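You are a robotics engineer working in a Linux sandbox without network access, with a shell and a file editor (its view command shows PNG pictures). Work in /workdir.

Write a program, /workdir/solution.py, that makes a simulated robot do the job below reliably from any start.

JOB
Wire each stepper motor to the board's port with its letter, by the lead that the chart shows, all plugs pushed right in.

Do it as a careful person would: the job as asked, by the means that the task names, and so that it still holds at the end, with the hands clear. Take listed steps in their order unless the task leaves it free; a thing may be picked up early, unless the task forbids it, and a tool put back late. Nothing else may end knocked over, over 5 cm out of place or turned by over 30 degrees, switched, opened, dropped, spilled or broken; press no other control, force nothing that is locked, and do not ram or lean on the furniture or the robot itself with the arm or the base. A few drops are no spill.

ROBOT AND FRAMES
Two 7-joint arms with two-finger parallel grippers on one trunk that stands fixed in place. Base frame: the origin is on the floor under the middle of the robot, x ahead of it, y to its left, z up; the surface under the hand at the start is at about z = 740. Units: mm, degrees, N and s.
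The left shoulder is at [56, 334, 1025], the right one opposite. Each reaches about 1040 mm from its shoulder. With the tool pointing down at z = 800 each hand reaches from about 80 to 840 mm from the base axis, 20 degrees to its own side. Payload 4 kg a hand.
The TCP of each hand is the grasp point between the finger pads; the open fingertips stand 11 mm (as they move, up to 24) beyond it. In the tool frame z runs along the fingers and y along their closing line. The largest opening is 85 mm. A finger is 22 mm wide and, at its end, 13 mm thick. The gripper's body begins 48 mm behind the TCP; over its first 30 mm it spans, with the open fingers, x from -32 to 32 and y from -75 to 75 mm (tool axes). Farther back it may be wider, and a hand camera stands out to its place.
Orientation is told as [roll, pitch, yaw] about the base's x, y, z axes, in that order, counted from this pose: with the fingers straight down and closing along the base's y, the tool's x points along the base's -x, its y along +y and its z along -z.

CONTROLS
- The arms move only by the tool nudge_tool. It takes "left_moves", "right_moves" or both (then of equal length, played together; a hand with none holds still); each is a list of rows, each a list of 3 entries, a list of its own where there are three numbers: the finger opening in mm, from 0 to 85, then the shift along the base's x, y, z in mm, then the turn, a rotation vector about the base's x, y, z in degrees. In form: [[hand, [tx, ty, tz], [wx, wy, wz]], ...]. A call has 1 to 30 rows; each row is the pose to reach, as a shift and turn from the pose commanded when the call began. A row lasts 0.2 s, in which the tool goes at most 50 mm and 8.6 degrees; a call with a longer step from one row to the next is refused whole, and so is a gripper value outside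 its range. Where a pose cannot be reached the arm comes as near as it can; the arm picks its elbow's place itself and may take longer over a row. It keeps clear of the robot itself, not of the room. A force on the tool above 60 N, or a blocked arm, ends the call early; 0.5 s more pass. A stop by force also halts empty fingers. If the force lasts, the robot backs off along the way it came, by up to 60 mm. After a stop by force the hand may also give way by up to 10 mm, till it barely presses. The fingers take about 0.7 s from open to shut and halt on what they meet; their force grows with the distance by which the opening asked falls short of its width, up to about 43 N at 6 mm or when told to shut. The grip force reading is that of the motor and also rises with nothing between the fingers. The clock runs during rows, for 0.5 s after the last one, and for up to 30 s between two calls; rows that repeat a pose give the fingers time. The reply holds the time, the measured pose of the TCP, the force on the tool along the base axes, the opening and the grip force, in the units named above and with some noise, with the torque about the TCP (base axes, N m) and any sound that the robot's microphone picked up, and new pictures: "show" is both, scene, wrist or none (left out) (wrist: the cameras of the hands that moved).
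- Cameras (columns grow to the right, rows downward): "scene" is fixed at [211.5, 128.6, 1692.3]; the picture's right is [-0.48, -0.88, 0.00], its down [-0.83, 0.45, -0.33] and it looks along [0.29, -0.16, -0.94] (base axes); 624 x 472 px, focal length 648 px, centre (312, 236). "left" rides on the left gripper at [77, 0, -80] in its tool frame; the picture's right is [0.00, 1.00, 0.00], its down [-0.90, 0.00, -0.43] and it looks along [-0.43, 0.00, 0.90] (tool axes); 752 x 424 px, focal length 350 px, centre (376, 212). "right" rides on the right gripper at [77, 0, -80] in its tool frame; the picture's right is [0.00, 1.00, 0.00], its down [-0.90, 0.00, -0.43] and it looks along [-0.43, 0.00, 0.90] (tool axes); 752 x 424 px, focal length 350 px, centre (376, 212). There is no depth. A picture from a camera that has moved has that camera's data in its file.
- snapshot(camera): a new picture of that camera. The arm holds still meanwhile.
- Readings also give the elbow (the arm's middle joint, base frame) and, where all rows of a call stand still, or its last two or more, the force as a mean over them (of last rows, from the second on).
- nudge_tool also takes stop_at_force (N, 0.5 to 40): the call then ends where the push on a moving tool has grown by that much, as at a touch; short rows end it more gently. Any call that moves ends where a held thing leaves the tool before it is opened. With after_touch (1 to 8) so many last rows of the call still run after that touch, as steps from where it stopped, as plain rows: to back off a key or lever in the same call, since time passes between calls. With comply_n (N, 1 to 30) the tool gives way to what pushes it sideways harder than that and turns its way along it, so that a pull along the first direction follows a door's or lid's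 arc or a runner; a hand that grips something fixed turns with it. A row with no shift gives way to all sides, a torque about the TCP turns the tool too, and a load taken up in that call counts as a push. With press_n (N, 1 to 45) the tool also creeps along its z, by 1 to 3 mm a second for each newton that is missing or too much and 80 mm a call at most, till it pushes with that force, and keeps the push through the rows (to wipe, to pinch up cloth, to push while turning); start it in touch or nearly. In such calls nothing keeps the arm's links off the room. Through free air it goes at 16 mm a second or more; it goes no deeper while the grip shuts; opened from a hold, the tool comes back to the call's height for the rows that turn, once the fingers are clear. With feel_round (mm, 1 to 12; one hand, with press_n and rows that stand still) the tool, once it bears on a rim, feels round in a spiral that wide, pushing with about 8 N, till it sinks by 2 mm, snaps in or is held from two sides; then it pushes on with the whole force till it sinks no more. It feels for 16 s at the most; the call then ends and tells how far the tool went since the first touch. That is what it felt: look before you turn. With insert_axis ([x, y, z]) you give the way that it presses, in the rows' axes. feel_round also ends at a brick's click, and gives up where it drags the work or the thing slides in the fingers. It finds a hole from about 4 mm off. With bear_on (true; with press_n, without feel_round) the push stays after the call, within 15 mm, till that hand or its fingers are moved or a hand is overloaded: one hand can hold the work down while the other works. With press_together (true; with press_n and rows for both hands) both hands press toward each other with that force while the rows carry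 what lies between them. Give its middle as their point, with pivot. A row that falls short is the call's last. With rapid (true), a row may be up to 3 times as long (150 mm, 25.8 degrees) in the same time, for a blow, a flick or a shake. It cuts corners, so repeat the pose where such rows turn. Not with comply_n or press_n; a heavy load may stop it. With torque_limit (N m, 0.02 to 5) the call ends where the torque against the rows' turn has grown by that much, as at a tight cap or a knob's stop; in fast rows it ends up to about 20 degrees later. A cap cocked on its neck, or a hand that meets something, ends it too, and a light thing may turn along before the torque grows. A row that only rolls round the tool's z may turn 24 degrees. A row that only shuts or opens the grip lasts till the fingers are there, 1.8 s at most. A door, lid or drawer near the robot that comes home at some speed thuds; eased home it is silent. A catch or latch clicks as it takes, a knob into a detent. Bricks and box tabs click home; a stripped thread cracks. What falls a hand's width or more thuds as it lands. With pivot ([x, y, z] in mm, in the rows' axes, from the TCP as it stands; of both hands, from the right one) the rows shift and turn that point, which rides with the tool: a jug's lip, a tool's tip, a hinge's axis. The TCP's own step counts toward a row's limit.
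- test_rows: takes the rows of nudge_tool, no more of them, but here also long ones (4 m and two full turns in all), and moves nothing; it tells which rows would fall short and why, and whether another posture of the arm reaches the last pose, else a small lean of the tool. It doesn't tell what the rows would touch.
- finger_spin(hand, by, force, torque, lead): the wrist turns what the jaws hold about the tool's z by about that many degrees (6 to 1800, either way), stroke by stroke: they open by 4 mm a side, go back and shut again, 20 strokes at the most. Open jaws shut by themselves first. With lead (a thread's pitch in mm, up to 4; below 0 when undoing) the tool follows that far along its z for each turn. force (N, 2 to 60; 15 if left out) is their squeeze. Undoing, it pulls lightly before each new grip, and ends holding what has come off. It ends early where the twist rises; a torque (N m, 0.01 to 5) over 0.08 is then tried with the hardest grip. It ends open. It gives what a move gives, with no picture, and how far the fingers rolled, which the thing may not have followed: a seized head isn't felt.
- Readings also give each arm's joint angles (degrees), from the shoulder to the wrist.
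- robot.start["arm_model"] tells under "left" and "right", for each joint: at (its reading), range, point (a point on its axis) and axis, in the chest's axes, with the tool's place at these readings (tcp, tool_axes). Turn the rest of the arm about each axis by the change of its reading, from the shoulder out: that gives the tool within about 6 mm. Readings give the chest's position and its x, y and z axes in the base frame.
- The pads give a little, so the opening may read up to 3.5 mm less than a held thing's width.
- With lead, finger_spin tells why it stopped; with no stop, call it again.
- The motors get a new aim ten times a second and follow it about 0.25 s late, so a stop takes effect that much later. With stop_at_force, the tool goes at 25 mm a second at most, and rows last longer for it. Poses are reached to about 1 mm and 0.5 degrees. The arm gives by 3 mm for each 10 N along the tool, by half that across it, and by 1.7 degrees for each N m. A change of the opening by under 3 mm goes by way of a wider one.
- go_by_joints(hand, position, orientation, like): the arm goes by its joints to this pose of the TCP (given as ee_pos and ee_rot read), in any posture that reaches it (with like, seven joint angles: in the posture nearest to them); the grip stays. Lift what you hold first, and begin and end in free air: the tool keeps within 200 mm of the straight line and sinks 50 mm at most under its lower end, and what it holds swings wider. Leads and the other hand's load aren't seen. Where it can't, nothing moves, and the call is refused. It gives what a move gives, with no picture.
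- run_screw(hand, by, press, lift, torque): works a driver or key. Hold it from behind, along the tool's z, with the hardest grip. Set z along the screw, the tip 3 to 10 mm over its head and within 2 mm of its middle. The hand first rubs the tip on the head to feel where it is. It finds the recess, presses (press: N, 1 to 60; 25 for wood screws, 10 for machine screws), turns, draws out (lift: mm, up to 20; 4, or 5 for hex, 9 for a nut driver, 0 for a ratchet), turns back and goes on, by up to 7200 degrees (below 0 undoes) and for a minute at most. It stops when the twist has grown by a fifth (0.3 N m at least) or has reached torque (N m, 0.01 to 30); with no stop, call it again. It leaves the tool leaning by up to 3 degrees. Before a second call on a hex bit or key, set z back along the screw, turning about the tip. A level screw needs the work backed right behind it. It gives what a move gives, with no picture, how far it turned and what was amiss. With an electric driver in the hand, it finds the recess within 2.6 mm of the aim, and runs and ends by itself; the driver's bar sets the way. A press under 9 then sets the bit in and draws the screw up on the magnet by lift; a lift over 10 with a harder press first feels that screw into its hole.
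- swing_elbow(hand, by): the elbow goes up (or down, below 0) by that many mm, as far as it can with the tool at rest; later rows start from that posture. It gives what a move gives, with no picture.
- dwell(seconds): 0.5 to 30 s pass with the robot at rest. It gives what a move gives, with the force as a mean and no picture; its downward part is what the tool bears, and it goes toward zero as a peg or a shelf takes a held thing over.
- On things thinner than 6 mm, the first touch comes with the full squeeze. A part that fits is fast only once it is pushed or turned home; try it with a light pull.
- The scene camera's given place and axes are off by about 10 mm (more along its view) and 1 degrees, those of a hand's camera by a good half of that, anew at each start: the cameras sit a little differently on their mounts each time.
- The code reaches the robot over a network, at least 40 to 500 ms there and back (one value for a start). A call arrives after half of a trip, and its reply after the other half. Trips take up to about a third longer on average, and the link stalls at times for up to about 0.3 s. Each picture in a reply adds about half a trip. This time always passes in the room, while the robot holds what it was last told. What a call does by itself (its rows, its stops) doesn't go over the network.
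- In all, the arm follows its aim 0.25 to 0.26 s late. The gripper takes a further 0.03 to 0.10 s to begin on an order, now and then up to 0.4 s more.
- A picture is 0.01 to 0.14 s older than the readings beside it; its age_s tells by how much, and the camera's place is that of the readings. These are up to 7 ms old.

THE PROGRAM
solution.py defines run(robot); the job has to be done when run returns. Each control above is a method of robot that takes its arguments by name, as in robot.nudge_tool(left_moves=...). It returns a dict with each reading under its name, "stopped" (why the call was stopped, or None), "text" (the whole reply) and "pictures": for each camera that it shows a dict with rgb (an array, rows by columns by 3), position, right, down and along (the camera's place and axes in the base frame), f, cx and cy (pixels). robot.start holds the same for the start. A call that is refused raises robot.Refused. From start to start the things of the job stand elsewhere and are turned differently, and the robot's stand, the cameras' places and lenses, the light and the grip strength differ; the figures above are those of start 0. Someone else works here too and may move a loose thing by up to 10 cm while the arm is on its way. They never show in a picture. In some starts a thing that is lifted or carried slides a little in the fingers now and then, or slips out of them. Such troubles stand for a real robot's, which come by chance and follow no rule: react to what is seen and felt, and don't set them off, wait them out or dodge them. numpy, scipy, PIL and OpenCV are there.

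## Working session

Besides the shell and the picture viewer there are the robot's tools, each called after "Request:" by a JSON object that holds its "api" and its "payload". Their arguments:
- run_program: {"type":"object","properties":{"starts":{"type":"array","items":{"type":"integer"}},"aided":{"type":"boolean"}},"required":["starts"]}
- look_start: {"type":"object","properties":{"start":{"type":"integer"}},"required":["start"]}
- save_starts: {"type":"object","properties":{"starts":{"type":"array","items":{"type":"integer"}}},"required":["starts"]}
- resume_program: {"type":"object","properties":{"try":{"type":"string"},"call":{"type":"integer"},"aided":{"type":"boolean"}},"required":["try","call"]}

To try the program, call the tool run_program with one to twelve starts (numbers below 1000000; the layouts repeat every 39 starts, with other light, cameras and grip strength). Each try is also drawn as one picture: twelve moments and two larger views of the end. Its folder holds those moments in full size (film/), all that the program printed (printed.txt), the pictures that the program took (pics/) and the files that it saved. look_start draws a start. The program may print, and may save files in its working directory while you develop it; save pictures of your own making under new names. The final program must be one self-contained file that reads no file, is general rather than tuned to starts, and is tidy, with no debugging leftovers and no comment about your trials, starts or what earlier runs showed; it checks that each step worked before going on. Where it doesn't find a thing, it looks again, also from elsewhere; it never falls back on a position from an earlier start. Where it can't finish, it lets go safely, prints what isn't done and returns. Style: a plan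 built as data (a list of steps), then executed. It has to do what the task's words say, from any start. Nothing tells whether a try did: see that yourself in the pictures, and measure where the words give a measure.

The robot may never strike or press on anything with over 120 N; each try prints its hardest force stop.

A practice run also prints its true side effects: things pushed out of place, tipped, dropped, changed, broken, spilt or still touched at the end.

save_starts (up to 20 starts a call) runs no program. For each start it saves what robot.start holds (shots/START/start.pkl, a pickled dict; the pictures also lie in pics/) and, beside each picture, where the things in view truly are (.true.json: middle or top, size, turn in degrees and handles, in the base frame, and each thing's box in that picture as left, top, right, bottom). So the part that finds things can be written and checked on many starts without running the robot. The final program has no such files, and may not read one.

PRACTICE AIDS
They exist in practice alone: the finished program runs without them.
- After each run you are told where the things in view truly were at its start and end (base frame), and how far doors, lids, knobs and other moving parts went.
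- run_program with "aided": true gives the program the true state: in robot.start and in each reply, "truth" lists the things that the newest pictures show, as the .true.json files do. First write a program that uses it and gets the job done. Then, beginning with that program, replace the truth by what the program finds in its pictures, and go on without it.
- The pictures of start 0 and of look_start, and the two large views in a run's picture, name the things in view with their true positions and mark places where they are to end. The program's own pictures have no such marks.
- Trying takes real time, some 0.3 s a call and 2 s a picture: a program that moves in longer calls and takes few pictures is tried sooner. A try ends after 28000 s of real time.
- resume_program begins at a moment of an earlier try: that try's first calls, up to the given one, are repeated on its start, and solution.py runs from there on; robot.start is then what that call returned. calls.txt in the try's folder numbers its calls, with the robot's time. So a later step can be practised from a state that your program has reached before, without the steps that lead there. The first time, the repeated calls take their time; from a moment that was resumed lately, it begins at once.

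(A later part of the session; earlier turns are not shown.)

```bash
cd /workdir; cat dev/force5.py; cat dev/debug.py; for r in 49 52 66 69; do echo == $r; grep -n -E "STEP|NOTE|SETBACK|seen blue|FORCE|seated" runs/030_start$r/log.txt | grep -v "STEP survey" | grep -v review | cut -c1-200 | tail -32; done
```

```text
def put(job, plug, x, y, yaw):
    arm = job.arm
    grasp, _ = first_in_reach(job, [(g, []) for g in best_few(plug_grasps(arm, job.scene, plug))])
    take(job, grasp, PLUG_WIDTHS)
    at = lambda z: flat_pose(x, y, z, yaw) @ job.grip.inverse()
    carry(job, way_up_and_out(arm.pose, arm.pose(job.grip.p)) + [at(62), at(10)])
    let_go(job, 24)
    execute(job, [Step(survey)])


def run(robot):
    sight = Sight()
    job = Job(Arm(robot, "right", sight), Arm(robot, "left", sight), dict(robot.start["pictures"]))
    execute(job, PREPARATION + [Step(survey)])
    first = next(s for s in (0, 1, 6, 7) if is_ready(job.arm, job.scene, job.plug_for(s), s))
    execute(job, [Step(connect, (first,)), Step(survey)])
    far = job.plug_for(job.partner(first))
    for name, args in (("seated", lambda: (far, SOCKET_X[first] + np.sign(job.partner(first) - first) * 150, -290, -50 if first < 4 else 230)),
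                       ("loose", lambda: (min((p for p in job.scene.plugs if p.colour != far.colour), key=lambda p: p.pose.p[1] + 0.2 * p.pose.p[0]), -130, -272, 200))):
        trace("NOTE hang", name)
        try:
            put(job, *args())
        except Setback as e:
            print("put failed", e); recover(job); execute(job, [Step(survey)])
    # a plug left half in
    arm, plug = job.arm, job.plug_for(first)
    with suppress(Setback):
        grasp, _ = first_in_reach(job, best_few(grasps_for_socket(arm, job.scene, plug, first)))
        take(job, grasp, PLUG_WIDTHS); carry(job, [arm.pose.shifted((0, -4.5, 0))], step=2); let_go(job, 24)
    for _ in range(MOST_PLANS):
        plan = wiring_plan(job) if job.scene else [Step(survey)]
        if not plan:
            break
        execute(job, plan)
    execute(job, [Step(survey)])
    execute(job, [Step(clear_hand)])
    report(job)


def trace(*a):
    with open("log.txt", "a") as f:
        print(*a, file=f)


def debug_pose(P):
    return P.p.round(1).tolist(), Rotation.from_matrix(P.R).as_euler("xyz", degrees=True).round(1).tolist()


def debug_tool(P):
    e = Rotation.from_matrix(P.R @ TOOL_DOWN).as_euler("xyz", degrees=True)
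    return "%s y%.1f l%.1f r%.1f" % (P.p.round(1).tolist(), e[2], -e[1], e[0])


def debug_truth(arm):
    return sorted((t["name"][0], arm.sight.rig.local(t["centre"]).round(1).tolist(), round(wrap(t["yaw"] - heading(arm.sight.rig.R[:, 0])) + 90))
                  for t in arm.reading.get("truth", []) if "plug" in t["name"])


def debug_scene(job):
    for p in job.scene.plugs:
        trace("   seen", p.colour, debug_pose(p.pose), round(p.score, 2), "socket %s" % p.socket if p.socket is not None else "")
    if "truth" in job.arm.reading:
        trace("   truth", debug_truth(job.arm))


def debug_call(arm):
    r = arm.reading; h = arm.hand; F = arm.sight.rig.R.T @ np.array(r.get(h + "_mean force", r[h + "_ft_force"]))
    extra = [x for x in r["text"].split("\n") if not x.startswith(("left_", "right_", "time", "chest", "truth", "stopped", "stops", "right joints allow", "left joints allow"))]
    shot = "right" in (r.get("pictures") or {})
    if shot:
        import pickle
        arm.log = getattr(arm, "log", []) + [dict(t=r["time"], opening=arm.opening, rig=(arm.sight.rig.p, arm.sight.rig.R), mount=arm.sight.mount,
                                                 tool=(arm.pose.p, arm.pose.R), truth=r.get("truth"))]
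        pickle.dump(arm.log, open("log.pkl", "wb"))
    trace("      t%.1f" % r["time"] + " LEFT" * (h == "left"), debug_tool(arm.pose), "F", F.round(1).tolist(), "o", r[h + "_opening"],
          "q", np.round(r[h + "_joint angles"]).astype(int).tolist(), "PIC%d" % (len(arm.log) - 1) if shot else "", (r["stopped"] or "")[:100], extra or "")
    if shot and arm.opening < 5 and "truth" in r:
        trace("   truth", [t for t in debug_truth(arm) if np.linalg.norm(t[1] - arm.pose.p) < 45])
== 49
324:   seen blue ([-193.5, -13.1, 40.0], [1.1, -1.1, 96.0]) 1.6 socket 0
325:   seen blue ([82.7, -175.5, 6.4], [2.7, 0.9, -13.3]) 1.16 
332:STEP connect (2,)
351:seated ([-53.8, -12.6, 40.8], [0.3, 0.7, 90.2]) ['heard: snap']
358:NOTE doubtful ['green']
360:NOTE doubtful ['green']
362:NOTE doubtful ['green']
366:   seen blue ([44.4, -218.0, 6.8], [0.0, -0.0, -21.0]) 1.78 
367:   seen blue ([-194.0, -13.1, 40.0], [1.1, -1.1, 95.1]) 1.61 socket 0
373:STEP connect (4,)
391:seated ([18.2, -12.7, 40.4], [-0.0, 1.1, 89.8]) ['heard: snap']
398:NOTE doubtful ['green']
400:NOTE doubtful ['green']
402:NOTE doubtful ['green']
406:   seen blue ([18.0, -10.7, 40.0], [-0.5, -0.9, 89.0]) 1.64 socket 4
407:   seen blue ([-194.0, -12.9, 40.0], [0.9, -1.4, 95.9]) 1.53 socket 0
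413:STEP connect (5,)
414:NOTE round [[-126.0, -174.0, 62.0], [-114.0, -202.0, 62.0]]
433:seated ([54.4, -12.6, 40.3], [-0.0, 1.2, 89.9]) ['heard: snap']
440:NOTE doubtful ['green']
442:NOTE doubtful ['green']
444:NOTE doubtful ['green']
448:   seen blue ([18.1, -10.9, 40.0], [-0.2, -1.2, 89.2]) 1.65 socket 4
449:   seen blue ([-193.7, -13.1, 40.1], [0.7, -1.2, 95.6]) 1.57 socket 0
455:STEP connect (6,)
473:seated ([125.4, -12.5, 40.3], [0.3, 0.9, 90.0]) ['heard: snap']
480:NOTE doubtful ['green']
482:NOTE doubtful ['green']
484:NOTE doubtful ['green']
488:   seen blue ([18.0, -11.4, 40.0], [-0.4, -0.2, 89.5]) 1.64 socket 4
489:   seen blue ([-193.7, -13.2, 40.1], [0.7, -1.0, 96.8]) 1.62 socket 0
495:STEP clear_hand ()
== 52
337:NOTE stage 5 4.9 3.0
338:STEP connect (6,)
356:seated ([125.7, -12.4, 41.0], [-0.1, 1.4, 90.1]) ['heard: snap']
363:NOTE doubtful ['green']
365:NOTE doubtful ['green']
367:NOTE doubtful ['green']
371:   seen blue ([18.1, -12.2, 40.0], [-0.3, -0.8, 88.2]) 1.66 socket 4
372:   seen blue ([-195.1, -12.7, 40.1], [0.4, -0.5, 92.5]) 1.61 socket 0
378:NOTE stage 5 5.0 3.0
379:STEP connect (5,)
380:NOTE round [[-130.0, -169.0, 62.0]]
398:seated ([54.1, -11.7, 40.7], [-0.2, 0.7, 90.1]) ['heard: snap']
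405:NOTE doubtful ['green']
407:NOTE doubtful ['green']
409:NOTE doubtful ['green']
413:   seen blue ([18.0, -12.2, 40.0], [0.2, -0.7, 87.5]) 1.69 socket 4
414:   seen blue ([-194.3, -12.9, 40.0], [0.1, -0.7, 94.8]) 1.62 socket 0
420:STEP connect (1,)
439:seated ([-124.9, -12.0, 40.4], [-0.3, 1.0, 90.2]) ['heard: snap']
446:NOTE doubtful ['green']
448:NOTE doubtful ['green']
450:NOTE doubtful ['green']
454:   seen blue ([18.2, -12.1, 40.0], [-0.1, -0.7, 89.0]) 1.69 socket 4
455:   seen blue ([-194.5, -12.7, 40.0], [0.7, -0.8, 93.6]) 1.61 socket 0
461:STEP connect (2,)
480:seated ([-54.1, -12.6, 40.2], [-0.2, 1.0, 90.0]) ['heard: snap']
487:NOTE doubtful ['green']
489:NOTE doubtful ['green']
491:NOTE doubtful ['green']
495:   seen blue ([18.1, -9.8, 40.0], [-0.1, -0.5, 87.3]) 1.66 socket 4
496:   seen blue ([-194.6, -12.6, 40.0], [0.3, -0.5, 94.0]) 1.61 socket 0
502:STEP clear_hand ()
== 66
442:   seen blue ([18.2, -11.4, 40.0], [0.2, -0.8, 89.0]) 1.66 socket 4
443:   seen blue ([-193.7, -13.0, 40.0], [0.6, -1.5, 95.7]) 1.61 socket 0
449:STEP connect (6,)
491:seated ([125.1, -12.3, 40.5], [-0.1, 1.0, 90.3]) ['heard: snap']
498:NOTE doubtful ['green']
500:NOTE doubtful ['green']
502:NOTE doubtful ['green']
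506:   seen blue ([17.9, -11.7, 40.0], [0.1, -0.7, 89.1]) 1.65 socket 4
507:   seen blue ([-193.4, -13.5, 40.1], [-0.4, -0.9, 97.7]) 1.55 socket 0
514:STEP connect (0,)
524:NOTE unplug
535:seated ([-195.4, -12.6, 40.4], [-0.3, 0.2, 90.1]) ['heard: snap']
542:NOTE doubtful ['green']
544:NOTE doubtful ['green']
546:NOTE doubtful ['green']
550:   seen blue ([-195.6, -11.4, 40.1], [0.2, -0.5, 91.8]) 1.66 socket 0
551:   seen blue ([17.8, -10.1, 40.0], [0.2, -0.8, 88.6]) 1.66 socket 4
557:STEP connect (1,)
576:seated ([-125.2, -12.3, 40.4], [-0.4, 0.9, 89.8]) ['heard: snap']
583:NOTE doubtful ['green']
585:NOTE doubtful ['green']
587:NOTE doubtful ['green']
591:   seen blue ([18.1, -11.2, 40.0], [-0.2, -0.9, 89.8]) 1.68 socket 4
592:   seen blue ([-195.5, -11.8, 40.1], [0.3, -0.2, 91.8]) 1.67 socket 0
598:STEP connect (2,)
617:seated ([-53.9, -12.4, 40.4], [0.3, 0.7, 89.8]) ['heard: snap']
624:NOTE doubtful ['green']
626:NOTE doubtful ['green']
628:NOTE doubtful ['green']
632:   seen blue ([-195.5, -11.5, 40.1], [0.6, -0.2, 91.5]) 1.67 socket 0
633:   seen blue ([18.2, -10.0, 40.0], [0.2, -0.9, 89.0]) 1.66 socket 4
639:STEP clear_hand ()
== 69
360:NOTE doubtful ['green']
362:NOTE doubtful ['green']
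366:   seen blue ([-194.8, -11.8, 40.0], [0.5, -0.9, 92.5]) 1.66 socket 0
367:   seen blue ([17.4, -11.3, 40.0], [-0.2, -1.0, 89.5]) 1.65 socket 4
374:STEP lay_free (2,)
393:NOTE doubtful ['green']
395:NOTE doubtful ['green']
397:NOTE doubtful ['green']
401:   seen blue ([-194.5, -11.8, 40.1], [0.8, -1.0, 94.2]) 1.66 socket 0
402:   seen blue ([17.6, -11.2, 40.0], [-0.2, -1.0, 89.4]) 1.64 socket 4
407:STEP connect (2,)
425:seated ([-53.9, -12.3, 40.4], [-0.1, 0.8, 90.0]) ['heard: snap']
432:NOTE doubtful ['green']
434:NOTE doubtful ['green']
436:NOTE doubtful ['green']
440:   seen blue ([-194.4, -12.1, 40.1], [0.5, -0.4, 94.9]) 1.67 socket 0
441:   seen blue ([17.5, -11.7, 40.0], [-0.1, -0.4, 89.2]) 1.65 socket 4
448:STEP connect (6,)
467:seated ([124.9, -12.3, 40.0], [-0.2, 0.3, 89.7]) ['heard: snap']
474:NOTE doubtful ['green']
476:NOTE doubtful ['green']
478:NOTE doubtful ['green']
482:   seen blue ([-194.7, -11.8, 40.0], [1.1, -0.7, 93.3]) 1.65 socket 0
483:   seen blue ([17.6, -11.4, 40.0], [0.0, -0.5, 89.4]) 1.64 socket 4
489:STEP connect (5,)
508:seated ([54.8, -12.2, 40.1], [-0.3, 0.9, 90.2]) ['heard: snap']
515:NOTE doubtful ['green']
517:NOTE doubtful ['green']
519:NOTE doubtful ['green']
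523:   seen blue ([17.8, -11.4, 40.0], [-0.7, -0.9, 89.1]) 1.66 socket 4
524:   seen blue ([-194.4, -12.0, 40.1], [0.8, -0.6, 94.4]) 1.66 socket 0
530:STEP clear_hand ()
```

```bash
cd /workdir; for r in 49 52 66 69; do echo == $r; grep -n -E "pop|thud|NOTE hang" runs/030_start$r/log.txt | cut -c1-260; done; n=$(grep -n "NOTE hang loose" runs/030_start52/log.txt | cut -d: -f1); sed -n "$((n+28)),$((n+75))p" runs/030_start52/log.txt | cut -c1-250
```

```text
== 49
65:NOTE hang seated
96:NOTE hang loose
107:      t144.2 [-117.0, -267.9, 79.7] y-160.0 l8.2 r-0.1 F [0.1, 0.2, -0.5] o 24.0 q [-3, 62, -80, 116, -119, -65, 51]   ['heard: thud, thud']
== 52
66:NOTE hang seated
97:NOTE hang loose
170:      t259.6 [-44.7, -65.5, 44.9] y138.9 l-0.0 r-0.2 F [-0.1, -1.1, -0.4] o 2.5 q [16, 62, -51, 77, -130, -64, 21]   ['heard: thud, thud']
== 66
66:NOTE hang seated
97:NOTE hang loose
109:      t161.6 [-128.2, -271.5, 83.6] y-160.2 l0.1 r0.0 F [-0.2, 0.1, 0.0] o 23.9 q [17, 63, -74, 98, -116, -72, 48]   ['heard: thud, thud']
525:      t698.0 [-190.7, -52.5, 61.6] y97.7 l8.0 r-0.1 F [0.6, -0.1, -0.3] o 15.1 q [40, 70, -53, 52, -126, -70, -29]   ['heard: pop']
== 69
65:NOTE hang seated
97:NOTE hang loose
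108:      t154.8 [-115.8, -267.0, 78.0] y-160.1 l8.2 r0.1 F [-0.7, -0.1, 0.4] o 24.1 q [7, 65, -79, 106, -118, -68, 50]   ['heard: thud, thud']
   seen yellow ([108.1, -122.4, 7.2], [2.4, 0.9, -10.9]) 1.77 
   seen yellow ([-248.8, -45.6, 6.8], [-3.3, -1.0, 167.7]) 1.64 
   truth [('b', [-195.3, -12.3, 40.0], 90), ('b', [-70.3, -294.5, -77.0], -65), ('g', [-131.8, -276.8, -25.0], 197), ('g', [190.0, -212.6, 6.0], -22), ('r', [-127.5, -176.4, 6.0], 193), ('r', [235.2, -184.4, 6.0], -3), ('y', [-248.3, -45.5, 6.0], 168
grasp blue [-195.3, -17.8, 59.7] y91.1 l8.0 r0.0 24 0.0 0.17
      t199.2 [-196.8, -24.4, 99.8] y91.2 l8.2 r0.1 F [-0.2, 0.3, -0.5] o 23.6 q [35, 54, -40, 74, -140, -58, -35] PIC28  
closer blue 1.68 [2.2 1.8] [0.59 0.71 0.81 0.   0.7  0.53 0.56] ([-195.4, -11.4, 40.6], [2.7, -3.6, 89.6])
      t200.8 [-194.1, -21.0, 90.5] y91.2 l8.2 r0.1 F [-0.4, 0.8, 0.6] o 23.6 q [35, 55, -40, 74, -139, -57, -35]   
      t202.2 [-195.6, -21.3, 77.6] y90.9 l7.6 r0.0 F [-0.8, -0.5, -1.2] o 23.6 q [36, 56, -40, 74, -139, -57, -36]   
      t203.8 [-194.3, -16.8, 59.2] y90.9 l8.1 r-0.3 F [0.9, -0.4, -0.2] o 23.6 q [36, 58, -38, 74, -137, -55, -37]   
      t205.0 [-195.2, -17.3, 59.6] y91.4 l7.7 r0.1 F [0.8, 0.5, -0.1] o 23.6 q [36, 58, -39, 74, -138, -55, -36]   
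down [ 0.1  0.4 -0.1]
      t206.6 [-194.8, -17.4, 59.3] y91.2 l8.0 r0.4 F [1.0, 0.6, 0.1] o 15.2 q [36, 58, -39, 74, -138, -54, -36]   
      t208.0 [-194.8, -18.6, 59.0] y91.1 l8.5 r0.4 F [2.9, 8.1, 0.1] o 15.2 q [36, 57, -39, 75, -137, -53, -37]   
      t209.8 [-194.8, -18.6, 59.1] y91.0 l8.5 r0.3 F [0.2, -0.3, -0.3] o 23.9 q [36, 57, -39, 75, -137, -54, -37]   
      t211.2 [-195.0, -30.4, 108.1] y91.3 l8.0 r0.4 F [-0.0, -0.4, 0.2] o 23.9 q [34, 53, -42, 75, -140, -58, -35]   
STEP survey ()
      t213.7 [-119.8, -132.7, 258.2] y90.3 l-2.9 r-0.2 F [0.5, -0.3, 0.4] o 85.3 q [22, 39, -50, 73, -152, -83, -24] PIC29  
      t215.8 [-1.0, -187.8, 232.6] y90.0 l7.9 r0.0 F [0.4, -0.2, -0.5] o 85.3 q [-5, 28, -55, 97, -153, -60, -12] PIC30  
      t218.2 [131.1, -130.3, 256.1] y89.9 l-3.0 r-0.0 F [0.8, 0.4, 0.7] o 85.3 q [1, 45, -48, 61, -148, -89, 3] PIC31  
NOTE doubtful ['green', 'blue']
      t225.9 [250.5, -122.9, 217.3] y60.1 l-0.2 r0.0 F [0.7, 0.2, -0.2] o 85.3 q [-4, 52, -41, 51, -149, -86, -12] PIC32  
NOTE doubtful ['green', 'blue']
      t232.7 [-2.0, -99.9, 166.2] y90.2 l10.1 r0.1 F [-0.6, 0.5, -0.2] o 85.3 q [6, 41, -48, 89, -144, -54, -18] PIC33  
NOTE doubtful ['green', 'blue']
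      t240.2 [-260.7, -121.6, 217.9] y119.8 l0.0 r-0.1 F [-0.7, -0.1, -0.1] o 85.3 q [37, 45, -53, 73, -144, -79, -14] PIC34  
   seen red ([235.8, -184.1, 6.4], [0.5, -0.8, -2.3]) 1.77 
   seen red ([-128.2, -176.7, 5.8], [-0.8, -0.2, -166.8]) 1.62 
   seen green ([190.1, -213.1, 6.9], [0.1, -0.1, -20.7]) 1.77 
   seen green ([-137.4, -288.6, 6.5], [0.0, 0.0, -136.7]) 0.0 
   seen blue ([-195.2, -12.7, 40.1], [0.7, -0.9, 91.1]) 1.54 socket 0
   seen blue ([-46.8, -337.6, 6.5], [0.0, 0.0, -60.9]) 0.0 
   seen yellow ([108.5, -121.9, 6.3], [3.1, -0.5, -11.8]) 1.78 
   seen yellow ([-249.4, -44.8, 5.9], [-3.4, -1.4, 167.5]) 1.66 
   truth [('b', [-195.3, -13.7, 40.0], 91), ('b', [-71.0, -293.8, -77.0], -66), ('g', [-132.5, -276.1, -25.0], 196), ('g', [190.0, -212.6, 6.0], -22), ('r', [-127.5, -176.4, 6.0], 193), ('r', [235.2, -184.4, 6.0], -3), ('y', [-248.3, -45.5, 6.0], 168
order 10.9 (4, 1, 2, 6, 5, 3, 7) {1, 2, 5, 6, 7}
STEP lay_free (4,)
move [-45.8, -66.7, 33.8] y139.0 l-0.0 r0.0 (np.float64(10.12), True)
grasp blue [-105.8, -226.7, 32.8] y113.1 l-0.0 r0.0 18 108.0 3.37
      t250.2 [-104.3, -228.9, 75.9] y113.3 l0.1 r-0.0 F [0.2, 0.5, -0.7] o 17.8 q [14, 42, -48, 112, -136, -46, -19] PIC35  
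closer cable blue [0.  0.  0.  0.  0.3 0.7 1.  1.  1.  1.  1.  0.9 0.4 0.1 0.  0.  0. ]
      t251.4 [-106.0, -227.0, 63.6] y113.1 l-0.0 r0.0 F [0.2, -1.1, 0.1] o 17.8 q [16, 44, -47, 112, -135, -45, -20]   
      t252.8 [-105.0, -228.2, 50.1] y113.1 l-0.0 r0.1 F [-0.7, 0.4, 0.5] o 17.8 q [16, 45, -45, 112, -133, -43, -22]   
      t254.6 [-107.3, -226.9, 31.1] y113.2 l0.0 r0.1 F [0.8, 0.1, -0.5] o 17.8 q [18, 47, -43, 113, -131, -41, -24]   
down [-1.4 -0.1 -1.7]
      t256.2 [-107.2, -226.9, 31.3] y113.2 l0.0 r0.1 F [0.1, -0.2, 0.2] o 2.5 q [18, 47, -43, 113, -131, -41, -24]   
      t259.6 [-44.7, -65.5, 44.9] y138.9 l-0.0 r-0.2 F [-0.1, -1.1, -0.4] o 2.5 q [16, 62, -51, 77, -130, -64, 21]   ['heard: thud, thud']
      t261.0 [-46.5, -67.4, 33.6] y138.8 l-0.0 r-0.2 F [0.9, -0.4, -1.0] o 2.5 q [16, 63, -50, 78, -130, -63, 20]   
      t262.4 [-46.0, -66.9, 33.6] y138.8 l-0.0 r-0.2 F [-0.0, 0.2, 0.1] o 18.4 q [16, 63, -50, 78, -130, -63, 20]   
```

```bash
cd /workdir; cat t33.py t34.py; cat src/e_leads.py
```

```text
import glob,re,collections,numpy as np
rows=[]
num=lambda s:[float(x) for x in re.findall(r'-?\d+\.?\d*',s)]
SX=(-195,-125,-54,-18,18,54,125,195)
for f in sorted(glob.glob('runs/0*/log.txt')):
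    if int(f[5:8]) not in (16,17,20,25,26,28) and int(f[5:8])<29: continue
    L=open(f).read().split('\n')
    for i,l in enumerate(L):
        if l.startswith('seated'):
            a=num(l.split(')')[0]); s=min(range(8),key=lambda k:abs(SX[k]-a[0]))
            F=num(L[i-1].split(' F ')[1].split(']')[0])
            nxt=next((m for m in L[i:i+30] if m.startswith('   seen') and m.endswith('socket %d'%s)),None)
            rows.append((f[5:-8],s,a[0]-SX[s],a[1],a[2]-40,a[4],a[5]-90,'snap' in l,F,num(nxt)[:7] if nxt else None))
A=np.array([r[2:7] for r in rows]); print(len(A),A.mean(0).round(2),A.std(0).round(2))
V=np.array([r[9] for r in rows if r[9]]); print('seen y',V[:,1].mean(),V[:,1].std(),np.percentile(V[:,1],[0.5,2,98,99.5]))
for r in rows:
    if abs(r[2])>1.3 or abs(r[4]-0.3)>1.3 or abs(r[3]+10.9)>2 or not r[7] or r[9] is None or abs(r[9][1]+11)>1.3 or abs(r[9][5]-90)>4: print(r[0],r[1],np.round(r[2:7],1).tolist(),r[7],r[8],r[9] and [r[9][k] for k in (1,5,6)])
import glob,re,collections,numpy as np
num=lambda s:[float(x) for x in re.findall(r'-?\d+\.?\d*',s)]
rows=[]
for f in sorted(glob.glob('runs/0*/log.txt')):
    if int(f[5:8]) not in (16,17,20,25,26,27,28) and int(f[5:8])<29: continue
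    for i,l in enumerate(open(f)):
        if l.startswith('   seen') and 'socket' in l: rows.append((f[5:-8],i,num(l)))
S=np.array([r[2] for r in rows]); print(len(S),np.percentile(S[:,6],[0.1,0.5,1,5,50]),np.percentile(S[:,1],[0.1,0.5,1,50,99,99.5,99.9]))
for r in rows:
    a=r[2]
    if a[6]<1.5 or a[1]>-9.5 or a[1]<-13.2: print(r[0],r[1],a[1],a[5],a[6],int(a[7]))
# ---------------------------------------------------------------- finding the leads

TRACE_STEP = 8.0


@dataclass
class Plug:
    colour: str
    pose: Pose
    score: float                # 0 where it is only supposed from its cable's end
    cable: np.ndarray = None    # points along its half of the lead, from the boot on

    @property
    def yaw(self):
        """Its heading, counted so that turning it to 90 never takes the wrist past its stop."""
        return wrap(heading(self.pose.R[:, 0]) - 90) + 90

    @property
    def upright(self):
        """Its pose without the roll about its length."""
        ahead = self.pose.R[:, 0]
        across = unit(np.cross(UP, ahead))
        return Pose(self.pose.p, np.stack([ahead, across, np.cross(ahead, across)], 1))

    @property
    def socket(self):
        """The socket that it is in, right in or not."""
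        x, y, z = self.pose.p
        index = int(np.argmin(abs(np.array(SOCKET_X) - x)))
        is_in = abs(x - SOCKET_X[index]) < 5 and abs(z - SOCKET_Z) < 6 and -24 < y < -6 and abs(self.yaw - 90) < 20
        return index if is_in and self.score else None

    @property
    def is_home(self):
        return self.socket is not None and self.pose.p[1] > SEATED_Y - 1.5

    def body_points(self):
        return self.pose(list(itertools.product(np.linspace(-10, 18, 8), (-5.5, 0, 5.5), (-4.5, 4.5))))


def overhang(points):
    """How far points lie beyond the bench's edge; below zero on the bench."""
    return (BENCH_CORNER - points[..., :2]).max(-1)


def plug_seeds(picture, colour):
    """Pixels where a patch of the colour, over the work area, is too wide to be a cable."""
    mask = cv2.morphologyEx(picture.masks[colour].astype(np.uint8), cv2.MORPH_CLOSE, np.ones((3, 3), np.uint8))
    width = cv2.GaussianBlur(cv2.distanceTransform(mask, cv2.DIST_L2, 5), (0, 0), 1.5)
    rows, columns = np.nonzero((width >= cv2.dilate(width, np.ones((9, 9), np.uint8))) & (width > 1.5))
    pixels = np.stack([columns, rows], 1).astype(float)
    places = picture.on_level(pixels, 10.0)
    half_width = width[rows, columns] * picture.pose.local(places)[:, 2] / picture.f
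    keep = (half_width > 3.2) & (half_width < 20) & (overhang(places) < 25) & (places[:, 0] < 460) & (places[:, 1] < 110)
    return pixels[keep][np.argsort(-half_width[keep])][:8]


def plug_likeness(pictures, colour, places, yaws):
    """How much the pictures look like a level plug at each place (rows) with each yaw (columns)."""
    parts = ((colour, 1.0, list(itertools.product((-9, -4.5, 0, 4.5, 9), (-4.5, 0, 4.5), (6,))) + [(-7, 0, -3), (7, 0, -3)]),
             (colour, -0.6, list(itertools.product((-8, 0, 8), (-13, 13), (0,))) + [(18, -4, 0), (18, 4, 0)]),
             ("white", 0.4, list(itertools.product((15.5, 18), (-1.5, 1.5), (2,)))),
             ("black", 0.4, [(-15.5, 0, 1.5), (-18, 0, 1.5)]))
    turns = np.array([turn((0, 0, yaw)) for yaw in yaws])
    score = 0.0
    for name, weight, points in parts:
        spots = places[:, None, None] + np.einsum("aij,nj->ani", turns, np.array(points, float))
        score = score + weight * evidence(pictures, [p.masks[name] for p in pictures], spots, 0.3).mean(-1)
    return score


def search_plug(pictures, colour, centres, radius):
    """The likeliest level pose of a plug near any of some places, and its likeness."""
    for step, yaws in ((radius / 2, np.arange(0, 360, 15.0)), (1.0, np.arange(-12, 12.1, 4.0))):
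        if step == 1.0:
            yaws, offsets = yaws + yaw, itertools.product(np.arange(-3, 3.1), np.arange(-3, 3.1), (-4, -2, 0, 2, 4))
        else:
            offsets = itertools.product(step * np.arange(-2, 3), step * np.arange(-2, 3), (0,))
        places = (centres[:, None] + np.array(list(offsets))).reshape(-1, 3)
        places = np.unique(np.maximum(places, (-np.inf, -np.inf, PLUG_HALF[2])), axis=0)
        score = plug_likeness(pictures, colour, places, yaws) - 0.002 * places[:, 2:]
        i, j = np.unravel_index(score.argmax(), score.shape)
        centres, yaw = places[i:i + 1], yaws[j]
    return flat_pose(*centres[0], yaw), float(score[i, j])


def fit_in_socket(pictures, colour, socket, y):
    """The fit of a plug that is about that far into a socket, and may be skewed about its tip."""
    tip = flat_pose(SOCKET_X[socket], y + 20, SOCKET_Z, 90)
    skewed = [tip.nudged((0, 0, 0, 0, 0, skew)).nudged((-20, 0, 0, 0, 0, 0)) for skew in np.arange(-15, 15.1, 1.5)]
    rear = list(itertools.product(np.linspace(-11.3, 0, 4), (-6.8, 6.8), (-5.8, 5.8)))
    layers = [cv2.GaussianBlur(p.masks[colour], (0, 0), 1.0) for p in pictures]
    shown = evidence(pictures, layers, np.array([pose(rear) for pose in skewed]), 0.5).mean(1)
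    return fit_pose(pictures, PLUGS[colour], skewed[shown.argmax()], (2, 0.3, 0.1, 1, 1, 2))


def fit_plug(pictures, colour, level):
    """A plug's pose from a rough level one: in a socket, or lying flat, on its side or on an edge."""
    socket = Plug(colour, level, 1.0).socket
    if socket is not None:
        depths = [y for y in np.arange(SEATED_Y + 0.5, -22, -3.0) if abs(y - level.p[1]) < 7]
        return max((fit_in_socket(pictures, colour, socket, y) for y in depths), key=lambda fit: np.mean(fit[1]))[0]
    best, to_beat = level, -1.0
    for roll in (0, 90, 30, -30, 60, -60):
        if roll == 90 or to_beat < 0.9:
            pose, agreements = fit_pose(pictures, PLUGS[colour], level.nudged((0, 0, 0, roll, 0, 0)), (3, 3, 3, 5, 5, 5))
            if np.mean(agreements) > to_beat:
                best, to_beat = pose, np.mean(agreements) + 0.04
    return best


def find_plugs(pictures, colour):
    """Both plugs of one colour, or none."""
    found = []
    for picture in pictures:
        for pixel in plug_seeds(picture, colour):
            if any(s > 1.2 and np.linalg.norm(picture.project(p.p) - pixel) < 12 for p, s in found):
                continue
            centres = np.array([picture.on_level(pixel, z) for z in (6.5, 13, 20, 27, 34, SOCKET_Z, 47, 56)])
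            found.append(search_plug(pictures, colour, centres, 5.0))
    plugs = []
    for level, score in sorted(found, key=lambda f: -f[1]):
        apart = all(np.linalg.norm(level.p - p.pose.p) > 16 for p in plugs)
        on_plain_bench = overhang(level.p) < -15 and (level.p[1] < 0 or abs(level.p[0]) > 245)
        if score > (0.85 if on_plain_bench else 1.4) and apart and len(plugs) < 2:
            plugs.append(Plug(colour, fit_plug(pictures, colour, level), score))
    for plug in plugs:
        plug.cable = trace_cable(pictures, plug, CABLE_LENGTH / len(plugs))
    if len(plugs) == 1:
        line, middle = plugs[0].cable, len(plugs[0].cable) // 2
        end = flat_pose(*line[-1, :2], PLUG_HALF[2], heading(line[-1] - line[-3])).nudged((-BOOT_END, 0, 0, 0, 0, 0))
        plugs[0].cable = line[:middle + 1]
        plugs.append(Plug(colour, end, 0.0, line[:middle - 1:-1]))
    return plugs


def trace_cable(pictures, plug, length):
    """Follows a cable in space from a plug's boot, by a beam search over smooth curves, as far as it shows."""
    layers = [cv2.GaussianBlur(p.masks[plug.colour], (0, 0), 1.6) for p in pictures]
    paths, scores = plug.pose([(BOOT_END, 0, 0)])[None], np.zeros(1)
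    back = -plug.pose.R[:, 0]
    angles = np.array([[np.arctan2(back[1], back[0]), np.arcsin(back[2])]])
    bends = np.radians(list(itertools.product((-22, -14, -8, -3, 0, 3, 8, 14, 22), (-8, 0, 8))))
    for _ in range(int(np.ceil(length / TRACE_STEP))):
        parent = np.repeat(np.arange(len(paths)), len(bends))
        bend = np.tile(bends, (len(paths), 1))
        yaw, pitch = (angles[parent] + bend).T
        last = paths[parent, -1]
        pitch = np.maximum(pitch, np.arcsin(np.clip((CABLE_RADIUS - last[:, 2]) / TRACE_STEP, -1, 1)))
        ahead = last + TRACE_STEP * np.stack([np.cos(yaw) * np.cos(pitch), np.sin(yaw) * np.cos(pitch), np.sin(pitch)], 1)
        seen = evidence(pictures, layers, np.stack([ahead, (ahead + last) / 2]), 0.3).mean(0)
        score = scores[parent] + seen - 1.2 * bend[:, 0] ** 2 - 2.5 * bend[:, 1] ** 2 - 0.003 * ahead[:, 2]
        order = np.argsort(-score)
        cells = np.round(np.c_[ahead / (1.5, 1.5, 2.5), yaw / 0.12][order]).astype(int)
        order = order[np.sort(np.unique(cells, axis=0, return_index=True)[1])[:150]]
        paths = np.concatenate([paths[parent[order]], ahead[order, None]], 1)
        scores, angles = score[order], np.stack([yaw, pitch], 1)[order]
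    borne_out = np.cumsum(evidence(pictures, layers, paths[0], 0.3) - 0.2)
    return paths[0, :max(9, borne_out.argmax() + 2)]


def densely(points, count=4):
    at = np.arange((len(points) - 1) * count + 1) / count
    return np.stack([np.interp(at, np.arange(len(points)), points[:, k]) for k in range(3)], 1)


def lead_points(plugs):
    """Points, each good for a cable's radius, that fill the given plugs and their cables."""
    return np.concatenate([np.zeros((0, 3))] + [part for p in plugs for part in (densely(p.cable), p.body_points())])


def lies_under(pictures, lower, upper):
    """Whether the lead with the plugs `lower` passes under the one with the plugs `upper` more than over it."""
    votes = 0.0
    for a, b in itertools.product(lower, upper):
        mine, other = (densely(np.r_[p.pose([(15, 0, 0), (0, 0, 0)]), p.cable], 6) for p in (a, b))
        gaps = np.linalg.norm(mine[:, None, :2] - other[None, :, :2], axis=2)
        spots = mine[gaps.min(1) < 1.5]
        if len(spots):
            shown = [evidence(pictures, [p.masks[q.colour] for p in pictures], spots, 0.0).mean() for q in (a, b)]
            votes += shown[1] - shown[0]
    return votes > 0.15
```

```bash
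cd /workdir; python3 t34.py; cat > t35.py <<'E'
import glob,re,collections,numpy as np
num=lambda s:[float(x) for x in re.findall(r'-?\d+\.?\d*',s)]
rows=[]
for f in sorted(glob.glob('runs/0*/log.txt')):
    if int(f[5:8]) not in (16,17,20,25,26,28) and int(f[5:8])<31: continue
    L=open(f).read().split('STEP survey')[-1].split('\n')
    for l in L:
        if l.startswith('   seen') and 'socket' in l: rows.append((f[5:-8],num(l)))
S=np.array([r[1] for r in rows]); print(len(S),np.percentile(S[:,1],[0.1,0.5,1,5,50,95,99]), np.percentile(S[:,5],[0.1,0.5,1,5,50,95,99,99.5]))
for r in rows:
    a=r[1]
    if a[1]<-12.2 or abs(a[5]-90)>3.5: print(r[0],a[1],a[5],a[6],int(a[7]))
E
python3 t35.py; ls runs/028_start252; cat runs/028_start252/printed.txt
```

```text
3142 [1.45423 1.55    1.58    1.61    1.65   ] [-13.6718 -13.1    -12.759  -11.3    -10.041   -9.9     -9.6   ]
016_start84 494 -14.2 91.2 1.55 1
016_start84 551 -14.0 91.2 1.55 1
016_start87 58 -9.1 90.4 1.64 3
020_start191 487 -9.2 92.1 1.37 4
020_start191 489 -11.2 91.1 1.38 5
027_start67 281 -11.5 90.9 1.48 0
028_start263 166 -17.7 90.1 1.4 5
030_start49 148 -13.5 91.7 1.45 0
030_start66 149 -13.5 91.1 1.55 0
030_start66 183 -13.4 94.8 1.59 0
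030_start66 253 -13.7 96.0 1.55 0
030_start66 289 -13.5 95.2 1.56 0
030_start66 324 -13.3 95.1 1.61 0
030_start66 403 -13.3 96.7 1.61 0
030_start66 506 -13.5 97.7 1.55 0
calls.txt
film
film.png
log.pkl
log.txt
pics
printed.txt
solution.py
All eight plugs are right in.Traceback (most recent call last):
  File "/workdir/t35.py", line 9, in <module>
    S=np.array([r[1] for r in rows]); print(len(S),np.percentile(S[:,1],[0.1,0.5,1,5,50,95,99]), np.percentile(S[:,5],[0.1,0.5,1,5,50,95,99,99.5]))
                                                                 ~^^^^^
IndexError: too many indices for array: array is 1-dimensional, but 2 were indexed
```

```bash
cd /workdir; cat src/b_pic.py src/c_model.py src/d_fit.py
```

```text
# ---------------------------------------------------------------- pictures

@dataclass
class Sight:
    """What ties a camera's pictures to the rig frame: the rig's pose and the error of the camera's mounting."""
    rig: Pose = field(default_factory=lambda: Pose((0, 0, BENCH_Z)))
    mount: np.ndarray = field(default_factory=lambda: np.zeros(6))


class Picture:
    """One picture; its geometry works in the rig frame.  `opening` is that of the fingers in view."""

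    def __init__(self, data, sight, opening=None, holding=False):
        self.sight, self.opening, self.holding = sight, opening, holding
        axes = np.stack([np.asarray(data[k], float) for k in ("right", "down", "along")], 1)
        self.stated = Pose(data["position"], Rotation.from_matrix(axes).as_matrix())
        self.f, self.centre = float(data["f"]), np.array([data["cx"], data["cy"]], float) - 0.5
        self.rgb = cv2.GaussianBlur(balanced(np.asarray(data["rgb"])), (0, 0), 0.7)
        self.size = np.array(self.rgb.shape[1::-1])

    @property
    def pose(self):
        return self.sight.rig.inverse() @ self.stated.nudged(self.sight.mount)

    def project(self, points, pose=None):
        q = (pose or self.pose).local(points)
        return self.centre + self.f * q[..., :2] / np.maximum(q[..., 2:], 1.0)

    def rays(self, pixels, pose=None):
        q = (np.asarray(pixels, float) - self.centre) / self.f
        return np.concatenate([q, np.ones_like(q[..., :1])], -1) @ (pose or self.pose).R.T

    def on_level(self, pixels, z):
        rays, eye = self.rays(pixels), self.pose.p
        return eye + rays * ((z - eye[2]) / np.minimum(rays[..., 2:], -1e-3))

    def inside(self, pixels, margin=3):
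        return np.all((pixels >= margin) & (pixels <= self.size - 1 - margin), -1)

    @cached_property
    def masks(self):
        hue, sat, val = cv2.split(cv2.cvtColor(self.rgb / 255.0, cv2.COLOR_RGB2HSV))
        masks = {
            "red": ((hue > 345) | (hue < 10)) & (sat > 0.45) & (val > 0.3),
            "yellow": (hue > 44) & (hue < 68) & (sat > 0.45) & (val > 0.22),
            "green": (hue > 100) & (hue < 143) & (sat > 0.35) & (val > 0.2),
            "blue": (hue > 205) & (hue < 235) & (sat > 0.42) & (val > 0.22),
            "orange": (hue > 12) & (hue < 28) & (sat > 0.68) & (val > 0.2),
            "wood": (hue > 26) & (hue < 43) & (sat > 0.3) & (sat < 0.7) & (val > 0.2),
            "circuit": (hue > 115) & (hue < 175) & (sat > 0.3) & (val > 0.1) & (val < 0.55),
            "white": (sat < 0.25) & (val > 1.15 * cv2.blur(val, (41, 41))),
            "black": val < 0.3,
        }
        return {name: mask.astype(np.float32) for name, mask in masks.items()}

    @cached_property
    def open_view(self):
        """1 where the picture shows the room, 0 where the hand, or what it holds, may be in the way."""
        view = np.ones(self.rgb.shape[:2], np.float32)
        if self.opening is None:
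            return view
        half, tip = self.opening / 2, finger_reach(self.opening)
        parts = [((-12, 12), (half - 1, half + 11), (tip - 40, tip + 2)),
                 ((-15, 15), (half - 3, half + 20), (tip - 62, tip - 30)),
                 ((-15, 15), (half + 10, half + 36), (tip - 62, tip - 42)),
                 ((-15, 15), (50, 72), (-60, -42))]
        if self.holding:
            parts.append(((-20, 28), (0, half), (tip - 14, tip + 4)))
        camera = CAMERA_IN_TOOL.nudged(self.sight.mount)
        for side, part in itertools.product((-1, 1), parts):
            corners = self.project(np.array(list(itertools.product(*part))) * (1, side, 1), camera)
            cv2.fillConvexPoly(view, cv2.convexHull(np.round(corners).astype(np.int32)), 0.0)
        return view


def balanced(rgb):
    """The picture as floats, scaled so that its greyish parts have no cast and a set brightness."""
    pixels = rgb[: rgb.shape[0] * 2 // 3: 4, ::4].reshape(-1, 3).astype(np.float32)
    high = pixels.max(1)
    greyish = pixels[(high - pixels.min(1) < 0.25 * high) & (high > 55) & (high < 250)]
    grey = np.median(greyish, 0) if len(greyish) > 200 else np.full(3, 140.0)
    return (rgb * (140.0 / grey)).astype(np.float32)


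def sample(image, pixels):
    """Bilinear samples of an image at an array of pixels; zero outside it."""
    flat = pixels.reshape(-1, 2)
    padded = np.zeros((len(flat) // 1024 * 1024 + 1024, 2), np.float32)
    padded[:len(flat)] = np.clip(flat, -9, 9999)
    out = cv2.remap(image, padded.reshape(-1, 1024, 2), None, cv2.INTER_LINEAR, borderMode=cv2.BORDER_CONSTANT)
    return out.reshape((-1,) + image.shape[2:])[:len(flat)].reshape(pixels.shape[:-1] + image.shape[2:])


def evidence(pictures, layers, points, unknown):
    """How much the pictures, one layer each, show at points in space; `unknown` where none sees them."""
    total, weight = 0.02 * unknown, 0.02
    for picture, layer in zip(pictures, layers):
        pixels = picture.project(points)
        seen = sample(picture.open_view, pixels)
        total, weight = total + seen * sample(layer, pixels), weight + seen
    return total / weight


# ---------------------------------------------------------------- shapes of the hand, the rig and the plugs

COLOURS = ("red", "green", "blue", "yellow")
SHADES = {
    "white": (215, 215, 205), "slot": (35, 38, 45), "wood": (185, 145, 90), "orange": (190, 80, 25),
    "steel": (170, 172, 178), "black": (30, 30, 30), "circuit": (35, 85, 60), "bench": (135, 140, 142),
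    "red": (195, 55, 50), "green": (65, 160, 75), "blue": (50, 100, 185), "yellow": (225, 200, 50),
}
SOCKET_X = (-195.0, -125.0, -54.0, -18.0, 18.0, 54.0, 125.0, 195.0)
MOTORS, PORTS = (0, 1, 6, 7), (2, 3, 4, 5)
SOCKET_Z = 40.0
BENCH_CORNER = np.array([-300.0, -257.0])   # its left and its front edge
SEATED_Y = -12.0                # a plug's middle when it is right in
ENTRY_Y = -20.5                 # and when its tip meets the socket's face
PLUG_HALF = np.array([12.0, 7.5, 6.5])
BOOT_END = -21.0
CABLE_RADIUS = 2.0
CABLE_LENGTH = 324.0
WRIST_BEHIND_TCP = 309.5
TOOL_DOWN = np.diag([-1.0, 1.0, -1.0])
CAMERA_IN_TOOL = Pose((77, 0, -80), Rotation.from_matrix([[0, -0.902, -0.431], [1, 0, 0], [0, -0.431, 0.902]]).as_matrix())


class Model:
    """Boxes (low corner, high corner, material, the axes whose edges are fitted) in a thing's own frame."""

    def __init__(self, boxes, spacing=3.0):
        self.low = np.array([b[0] for b in boxes], float)
        self.high = np.array([b[1] for b in boxes], float)
        self.shade = np.array([SHADES[b[2]] for b in boxes], float)
        points, tangents, owners = [], [], []
        for (index, (low, high, _, fitted)), axis in itertools.product(enumerate(boxes), range(3)):
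            length = high[axis] - low[axis]
            if "xyz"[axis] not in fitted or length < 3.0:
                continue
            inset = 0.15 if length < 60 else 0.04
            along = low[axis] + length * np.linspace(inset, 1 - inset, int(np.clip(length / spacing, 3, 30)))
            for point in itertools.product(*[along if k == axis else (low[k], high[k]) for k in range(3)]):
                points.append(point)
                tangents.append(np.eye(3)[axis])
                owners.append(index)
        self.points, self.tangents, self.owners = np.array(points), np.array(tangents), np.array(owners)

    def cast(self, eye, rays):
        """For each ray: how far it goes, the box that it meets (-1 for none) and the axis of the face."""
        inverse = (1.0 / np.where(abs(rays) < 1e-9, 1e-9, rays))[:, None]
        a, b = (self.low - eye) * inverse, (self.high - eye) * inverse
        enter = np.minimum(a, b)
        near = enter.max(-1)
        near = np.where((near < np.maximum(a, b).min(-1)) & (near > 0), near, np.inf)
        box, row = near.argmin(1), np.arange(len(rays))
        return near[row, box], np.where(np.isfinite(near[row, box]), box, -1), enter[row, box].argmax(-1)

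    def meets(self, points, margin):
        near = points[np.all((points > self.low.min(0) - margin) & (points < self.high.max(0) + margin), 1), None]
        return bool(np.any(np.all((near > self.low - margin) & (near < self.high + margin), -1)))


def block(x, half_x, y0, y1, z0, z1, material, fitted=""):
    return (x - half_x, y0, z0), (x + half_x, y1, z1), material, fitted


def rig_boxes():
    boxes = [block(0, 239.5, -1.2, 98.3, -5, 12.3, "wood", "xyz"),
             block(0, 79.9, 3.2, 88.1, 29.5, 31.1, "circuit", "xyz"),
             block(0, 75, 0, 3, 12, 33.3, "black")]
    for index, x in enumerate(SOCKET_X):
        boxes.append(block(x, 6.4, -0.02, 0, SOCKET_Z - 3.13, SOCKET_Z + 3.13, "slot", "xyz"))
        if index in MOTORS:
            boxes += [block(x, 10.54, 0, 14.6, 30.9, 48.3, "white", "xyz"),
                      block(x, 24.5, 10.2, 57.3, 12, 30.2, "orange", "xyz"),
                      block(x, 21, 12, 54, 30, 39, "steel"), block(x, 21, 12, 54, 39, 65, "black"),
                      block(x, 21, 12, 54, 65, 74, "steel"), block(x, 8, 25, 41, 74, 96, "steel"),
                      block(x, 10, 11.9, 12, 48, 67, "white")]
        else:
            boxes += [block(x, 10.54, 0, 15.3, 31.4, 48.9, "white", "xyz"),
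                      block(x, 10.2, -0.02, 0, 11, 32.8, "white", "xyz"),
                      block(x, 8, 26, 44, 31, 46, "black")]
    return boxes


def plug_model(colour, body_edges):
    return Model([((-11.7, -7.2, -6.2), (11.7, 7.2, 6.2), colour, body_edges),
                  ((11.7, -5.5, -2.2), (19.9, 5.5, 2.2), "white", "xyz"),
                  ((BOOT_END, -3.4, -3.4), (-11.7, 3.4, 3.4), "black", ""),
                  ((-45, -3, -3), (BOOT_END, 3, 3), colour, "")], 1.5)


RIG = Model(rig_boxes() + [block(0, 900, -400, 400, -20, 0, "bench")])
PLUGS = {colour: plug_model(colour, "xyz") for colour in COLOURS}
HELD_PLUGS = {colour: plug_model(colour, "y") for colour in COLOURS}    # the pads hide the other edges


def finger_reach(opening):
    """How far the fingertips stand beyond the TCP."""
    return float(np.interp(opening, (15, 20, 30, 40, 50, 70, 85), (24.3, 24.1, 23.6, 22.6, 21.1, 16.4, 11.0)))


@lru_cache
def hand_points(opening):
    """Points on the outside of the hand, its camera and the wrist, in the tool frame."""
    tip, half = finger_reach(opening), opening / 2
    outline = np.array([(-200, 48, 48), (-140, 48, 48), (-85, 70, 40), (-48, max(68, half + 33), 32),
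                        (tip - 46, half + 36, 20), (tip - 29, half + 13, 12), (tip - 8, half + 13, 11), (tip, half + 9, 11)])
    points = []
    for z in np.r_[np.arange(tip, -90, -4.0), np.arange(-95, -200, -15.0)]:
        wide, deep = (np.interp(z, outline[:, 0], outline[:, k]) for k in (1, 2))
        for side, share in itertools.product((-1, 1), np.linspace(-1, 1, 5)):
            points += [(share * min(deep, 14), side * wide, z), (side * deep, share * min(wide, 42), z)]
    points += itertools.product((60, 80, 100), (-20, 0, 20), (-68, -90, -115))
    points += itertools.product((60, 100, 135), (-45, 0, 45), (-150, -200))
    return np.array(points)


# ---------------------------------------------------------------- fitting shapes to the edges in pictures

def expected_edges(picture, model, pose, margin):
    """The model's edge points that the picture should show: points, pixels, normals and the step in colour."""
    view = pose.inverse() @ picture.pose
    pixels = picture.project(model.points, view)
    keep = picture.inside(pixels, margin) & (view.local(model.points)[:, 2] > 30)
    keep[keep] = model.cast(view.p, model.points[keep] - view.p)[0] > 0.997
    points, pixels, owners = model.points[keep], pixels[keep], model.owners[keep]
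    along = picture.project(points + model.tangents[keep], view) - pixels
    normals = along[:, ::-1] * (1, -1) / np.maximum(np.linalg.norm(along, axis=1, keepdims=True), 1e-6)
    shades, faces = [], []
    for offset in (-0.8, 0.8, -2.0, 2.0):
        _, box, axis = model.cast(view.p, picture.rays(pixels + offset * normals, view))
        light = np.where(abs(pose.R[2, axis]) > 0.7, 1.0, 0.55)
        shades.append(np.where(box[:, None] >= 0, model.shade[box] * light[:, None], 0.8 * np.array(SHADES["bench"])))
        faces.append(np.where(box >= 0, box * 3 + axis, -1))
    steps = shades[1] - shades[0]
    keep = (faces[0] == faces[2]) & (faces[1] == faces[3]) & ((faces[0] // 3 == owners) | (faces[1] // 3 == owners))
    keep &= np.linalg.norm(steps, axis=1) > 55
    return points[keep], pixels[keep], normals[keep], steps[keep]


def step_strength(change, steps):
    """How well changes of colour (point, place, channel) agree with each point's expected step."""
    agree = np.einsum("nkc,nc->nk", change, steps / np.linalg.norm(steps, axis=1, keepdims=True))
    return agree - 0.5 * np.sqrt(np.maximum(np.square(change).sum(-1) - agree ** 2, 0))


def match_edges(picture, model, pose, reach, search=0, in_hand=False):
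    """Finds the model's edges within `reach` pixels, after the best common shift of up to `search` pixels.

    Returns the model's points, the edges' normals, the pixels found, and how many were looked for.
    """
    points, pixels, normals, steps = expected_edges(picture, model, pose, reach + 4)
    if not in_hand:
        free = np.min([sample(picture.open_view, pixels + k * normals) for k in (-reach, 0, reach)], 0) > 0.5
        points, pixels, normals, steps = points[free], pixels[free], normals[free], steps[free]
    if len(points) == 0:
        return points, normals, pixels, 0
    if search:
        shifts = np.array(list(itertools.product(np.arange(-search, search + 0.1, 1.5), repeat=2)))
        some = slice(None, None, len(points) // 400 + 1)
        at, across = pixels[some, None] + shifts, 1.5 * normals[some, None]
        change = sample(picture.rgb, at + across) - sample(picture.rgb, at - across)
        pixels = pixels + shifts[np.clip(step_strength(change, steps[some]), -10, 50).sum(0).argmax()]
    offsets = np.arange(-reach - 1.0, reach + 1.01, 0.5)
    line = pixels[:, None] + offsets[:, None] * normals[:, None]
    profile = sum(sample(picture.rgb, line + s * normals[:, None, ::-1] * (1, -1)) for s in (-1, 0, 1)) / 3
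    slope = step_strength(profile[:, 2:] - profile[:, :-2], steps)
    peaks = (slope[:, 1:-1] >= slope[:, :-2]) & (slope[:, 1:-1] > slope[:, 2:])
    nearness = np.exp(-0.5 * (offsets[2:-2] / (1.2 * reach)) ** 2)
    best, row = (slope[:, 1:-1] * peaks * nearness).argmax(1), np.arange(len(points))
    a, b, c = slope[row, best], slope[row, best + 1], slope[row, best + 2]
    shift = offsets[best + 2] + 0.25 * (a - c) / np.minimum(a - 2 * b + c, -1e-6)
    good = peaks[row, best] & (b > np.maximum(0.05 * np.linalg.norm(steps, axis=1), 4.0))
    return points[good], normals[good], (pixels + shift[:, None] * normals)[good], len(points)


def edge_errors(picture, pose, match):
    points, normals, found, _ = match
    return ((picture.project(pose(points)) - found) * normals).sum(1)


def agreement(picture, pose, match):
    """The share of the edges looked for that lie where the pose puts them."""
    return float(np.sum(abs(edge_errors(picture, pose, match)) < 1.0)) / max(match[3], 12)


def solve(errors, start, prior):
    """Robust least squares on pixel errors, with a Gaussian prior given as its scaled residuals."""
    def residuals(x):
        e = errors(x)
        return np.r_[0.7 * np.sign(e) * np.sqrt(np.log1p((e / 0.7) ** 2)), prior(x)]
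    return least_squares(residuals, start, diff_step=None, max_nfev=15).x


def fit_pose(pictures, model, pose, spread, search=0, in_hand=False):
    """Refines a thing's pose, trusted to `spread` along and about its own axes; also each picture's agreement."""
    x, spread = np.zeros(6), np.asarray(spread, float)
    for reach in (3, 2, 2):
        matches = [match_edges(p, model, pose.nudged(x), reach, search, in_hand) for p in pictures]
        x = solve(lambda x: np.concatenate([edge_errors(p, pose.nudged(x), m) for p, m in zip(pictures, matches)]),
                  x, lambda x: x / spread)
        search = 0
    return pose.nudged(x), [agreement(p, pose.nudged(x), m) for p, m in zip(pictures, matches)]


def spot_rig(pictures, centre, extent, cell, yaws):
    """Rough pose of the rig in the pictures' frame, from its plan view of wood, orange and circuit board."""
    xs, ys = (np.arange(c - extent, c + extent, cell) for c in centre)
    grid = np.stack(np.meshgrid(xs, ys, [22.0], indexing="ij"), -1)[:, :, 0]
    seen = sum(sample(np.dstack([p.masks[k] for k in ("wood", "orange", "circuit")]), p.project(grid)) for p in pictures)
    seen = np.sqrt(cv2.GaussianBlur(seen, (0, 0), 1.0))
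    half = int(290 / cell)
    span = np.arange(-half, half + 1) * cell
    around = np.stack(np.meshgrid(span, span, [0.0], indexing="ij"), -1)[:, :, 0]
    best = (-1.0, None)
    for yaw in yaws:
        x, y, _ = np.moveaxis(flat_pose(0, 0, 0, yaw).local(around), -1, 0)
        plank = (abs(x) < 240) & (y > -4) & (y < 98)
        circuit = (abs(x) < 81) & (y > 10) & (y < 92)
        mounts = (abs(abs(abs(x) - 160) - 35) < 26) & (y > 5) & (y < 58)
        plan = np.dstack([plank & ~circuit & ~mounts, mounts, circuit]).astype(np.float32)
        margin = (abs(x) < 270) & (y > -35) & (y < 130)
        plan -= margin[..., None] * plan.sum((0, 1)) / margin.sum()
        match = cv2.matchTemplate(seen, plan, cv2.TM_CCORR) / np.square(plan).sum()
        i, j = np.unravel_index(match.argmax(), match.shape)
        if match[i, j] > best[0]:
            best = (float(match[i, j]), flat_pose(xs[i + half], ys[j + half], 0, yaw))
    return best


def calibrate(sight, pictures):
    """Fits the rig's pose and the camera's mounting to the pictures, of which the last is new; their agreements."""
    for reach, search in ((5, 21), (5, 0), (3, 0), (2, 0)):
        rig = sight.rig
        matches = [match_edges(p, RIG, Pose(), reach, search if p is pictures[-1] else 0) for p in pictures]

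        def errors(x):
            sight.rig, sight.mount = rig @ flat_pose(x[0], x[1], 0, x[2]), x[3:]
            return np.concatenate([edge_errors(p, Pose(), m) for p, m in zip(pictures, matches)]) / (reach / 2)

        errors(solve(errors, np.r_[0, 0, 0, sight.mount], lambda x: x[3:] / (5, 5, 7, 0.6, 0.6, 0.6)))
    return [agreement(p, Pose(), m) for p, m in zip(pictures, matches)]
```

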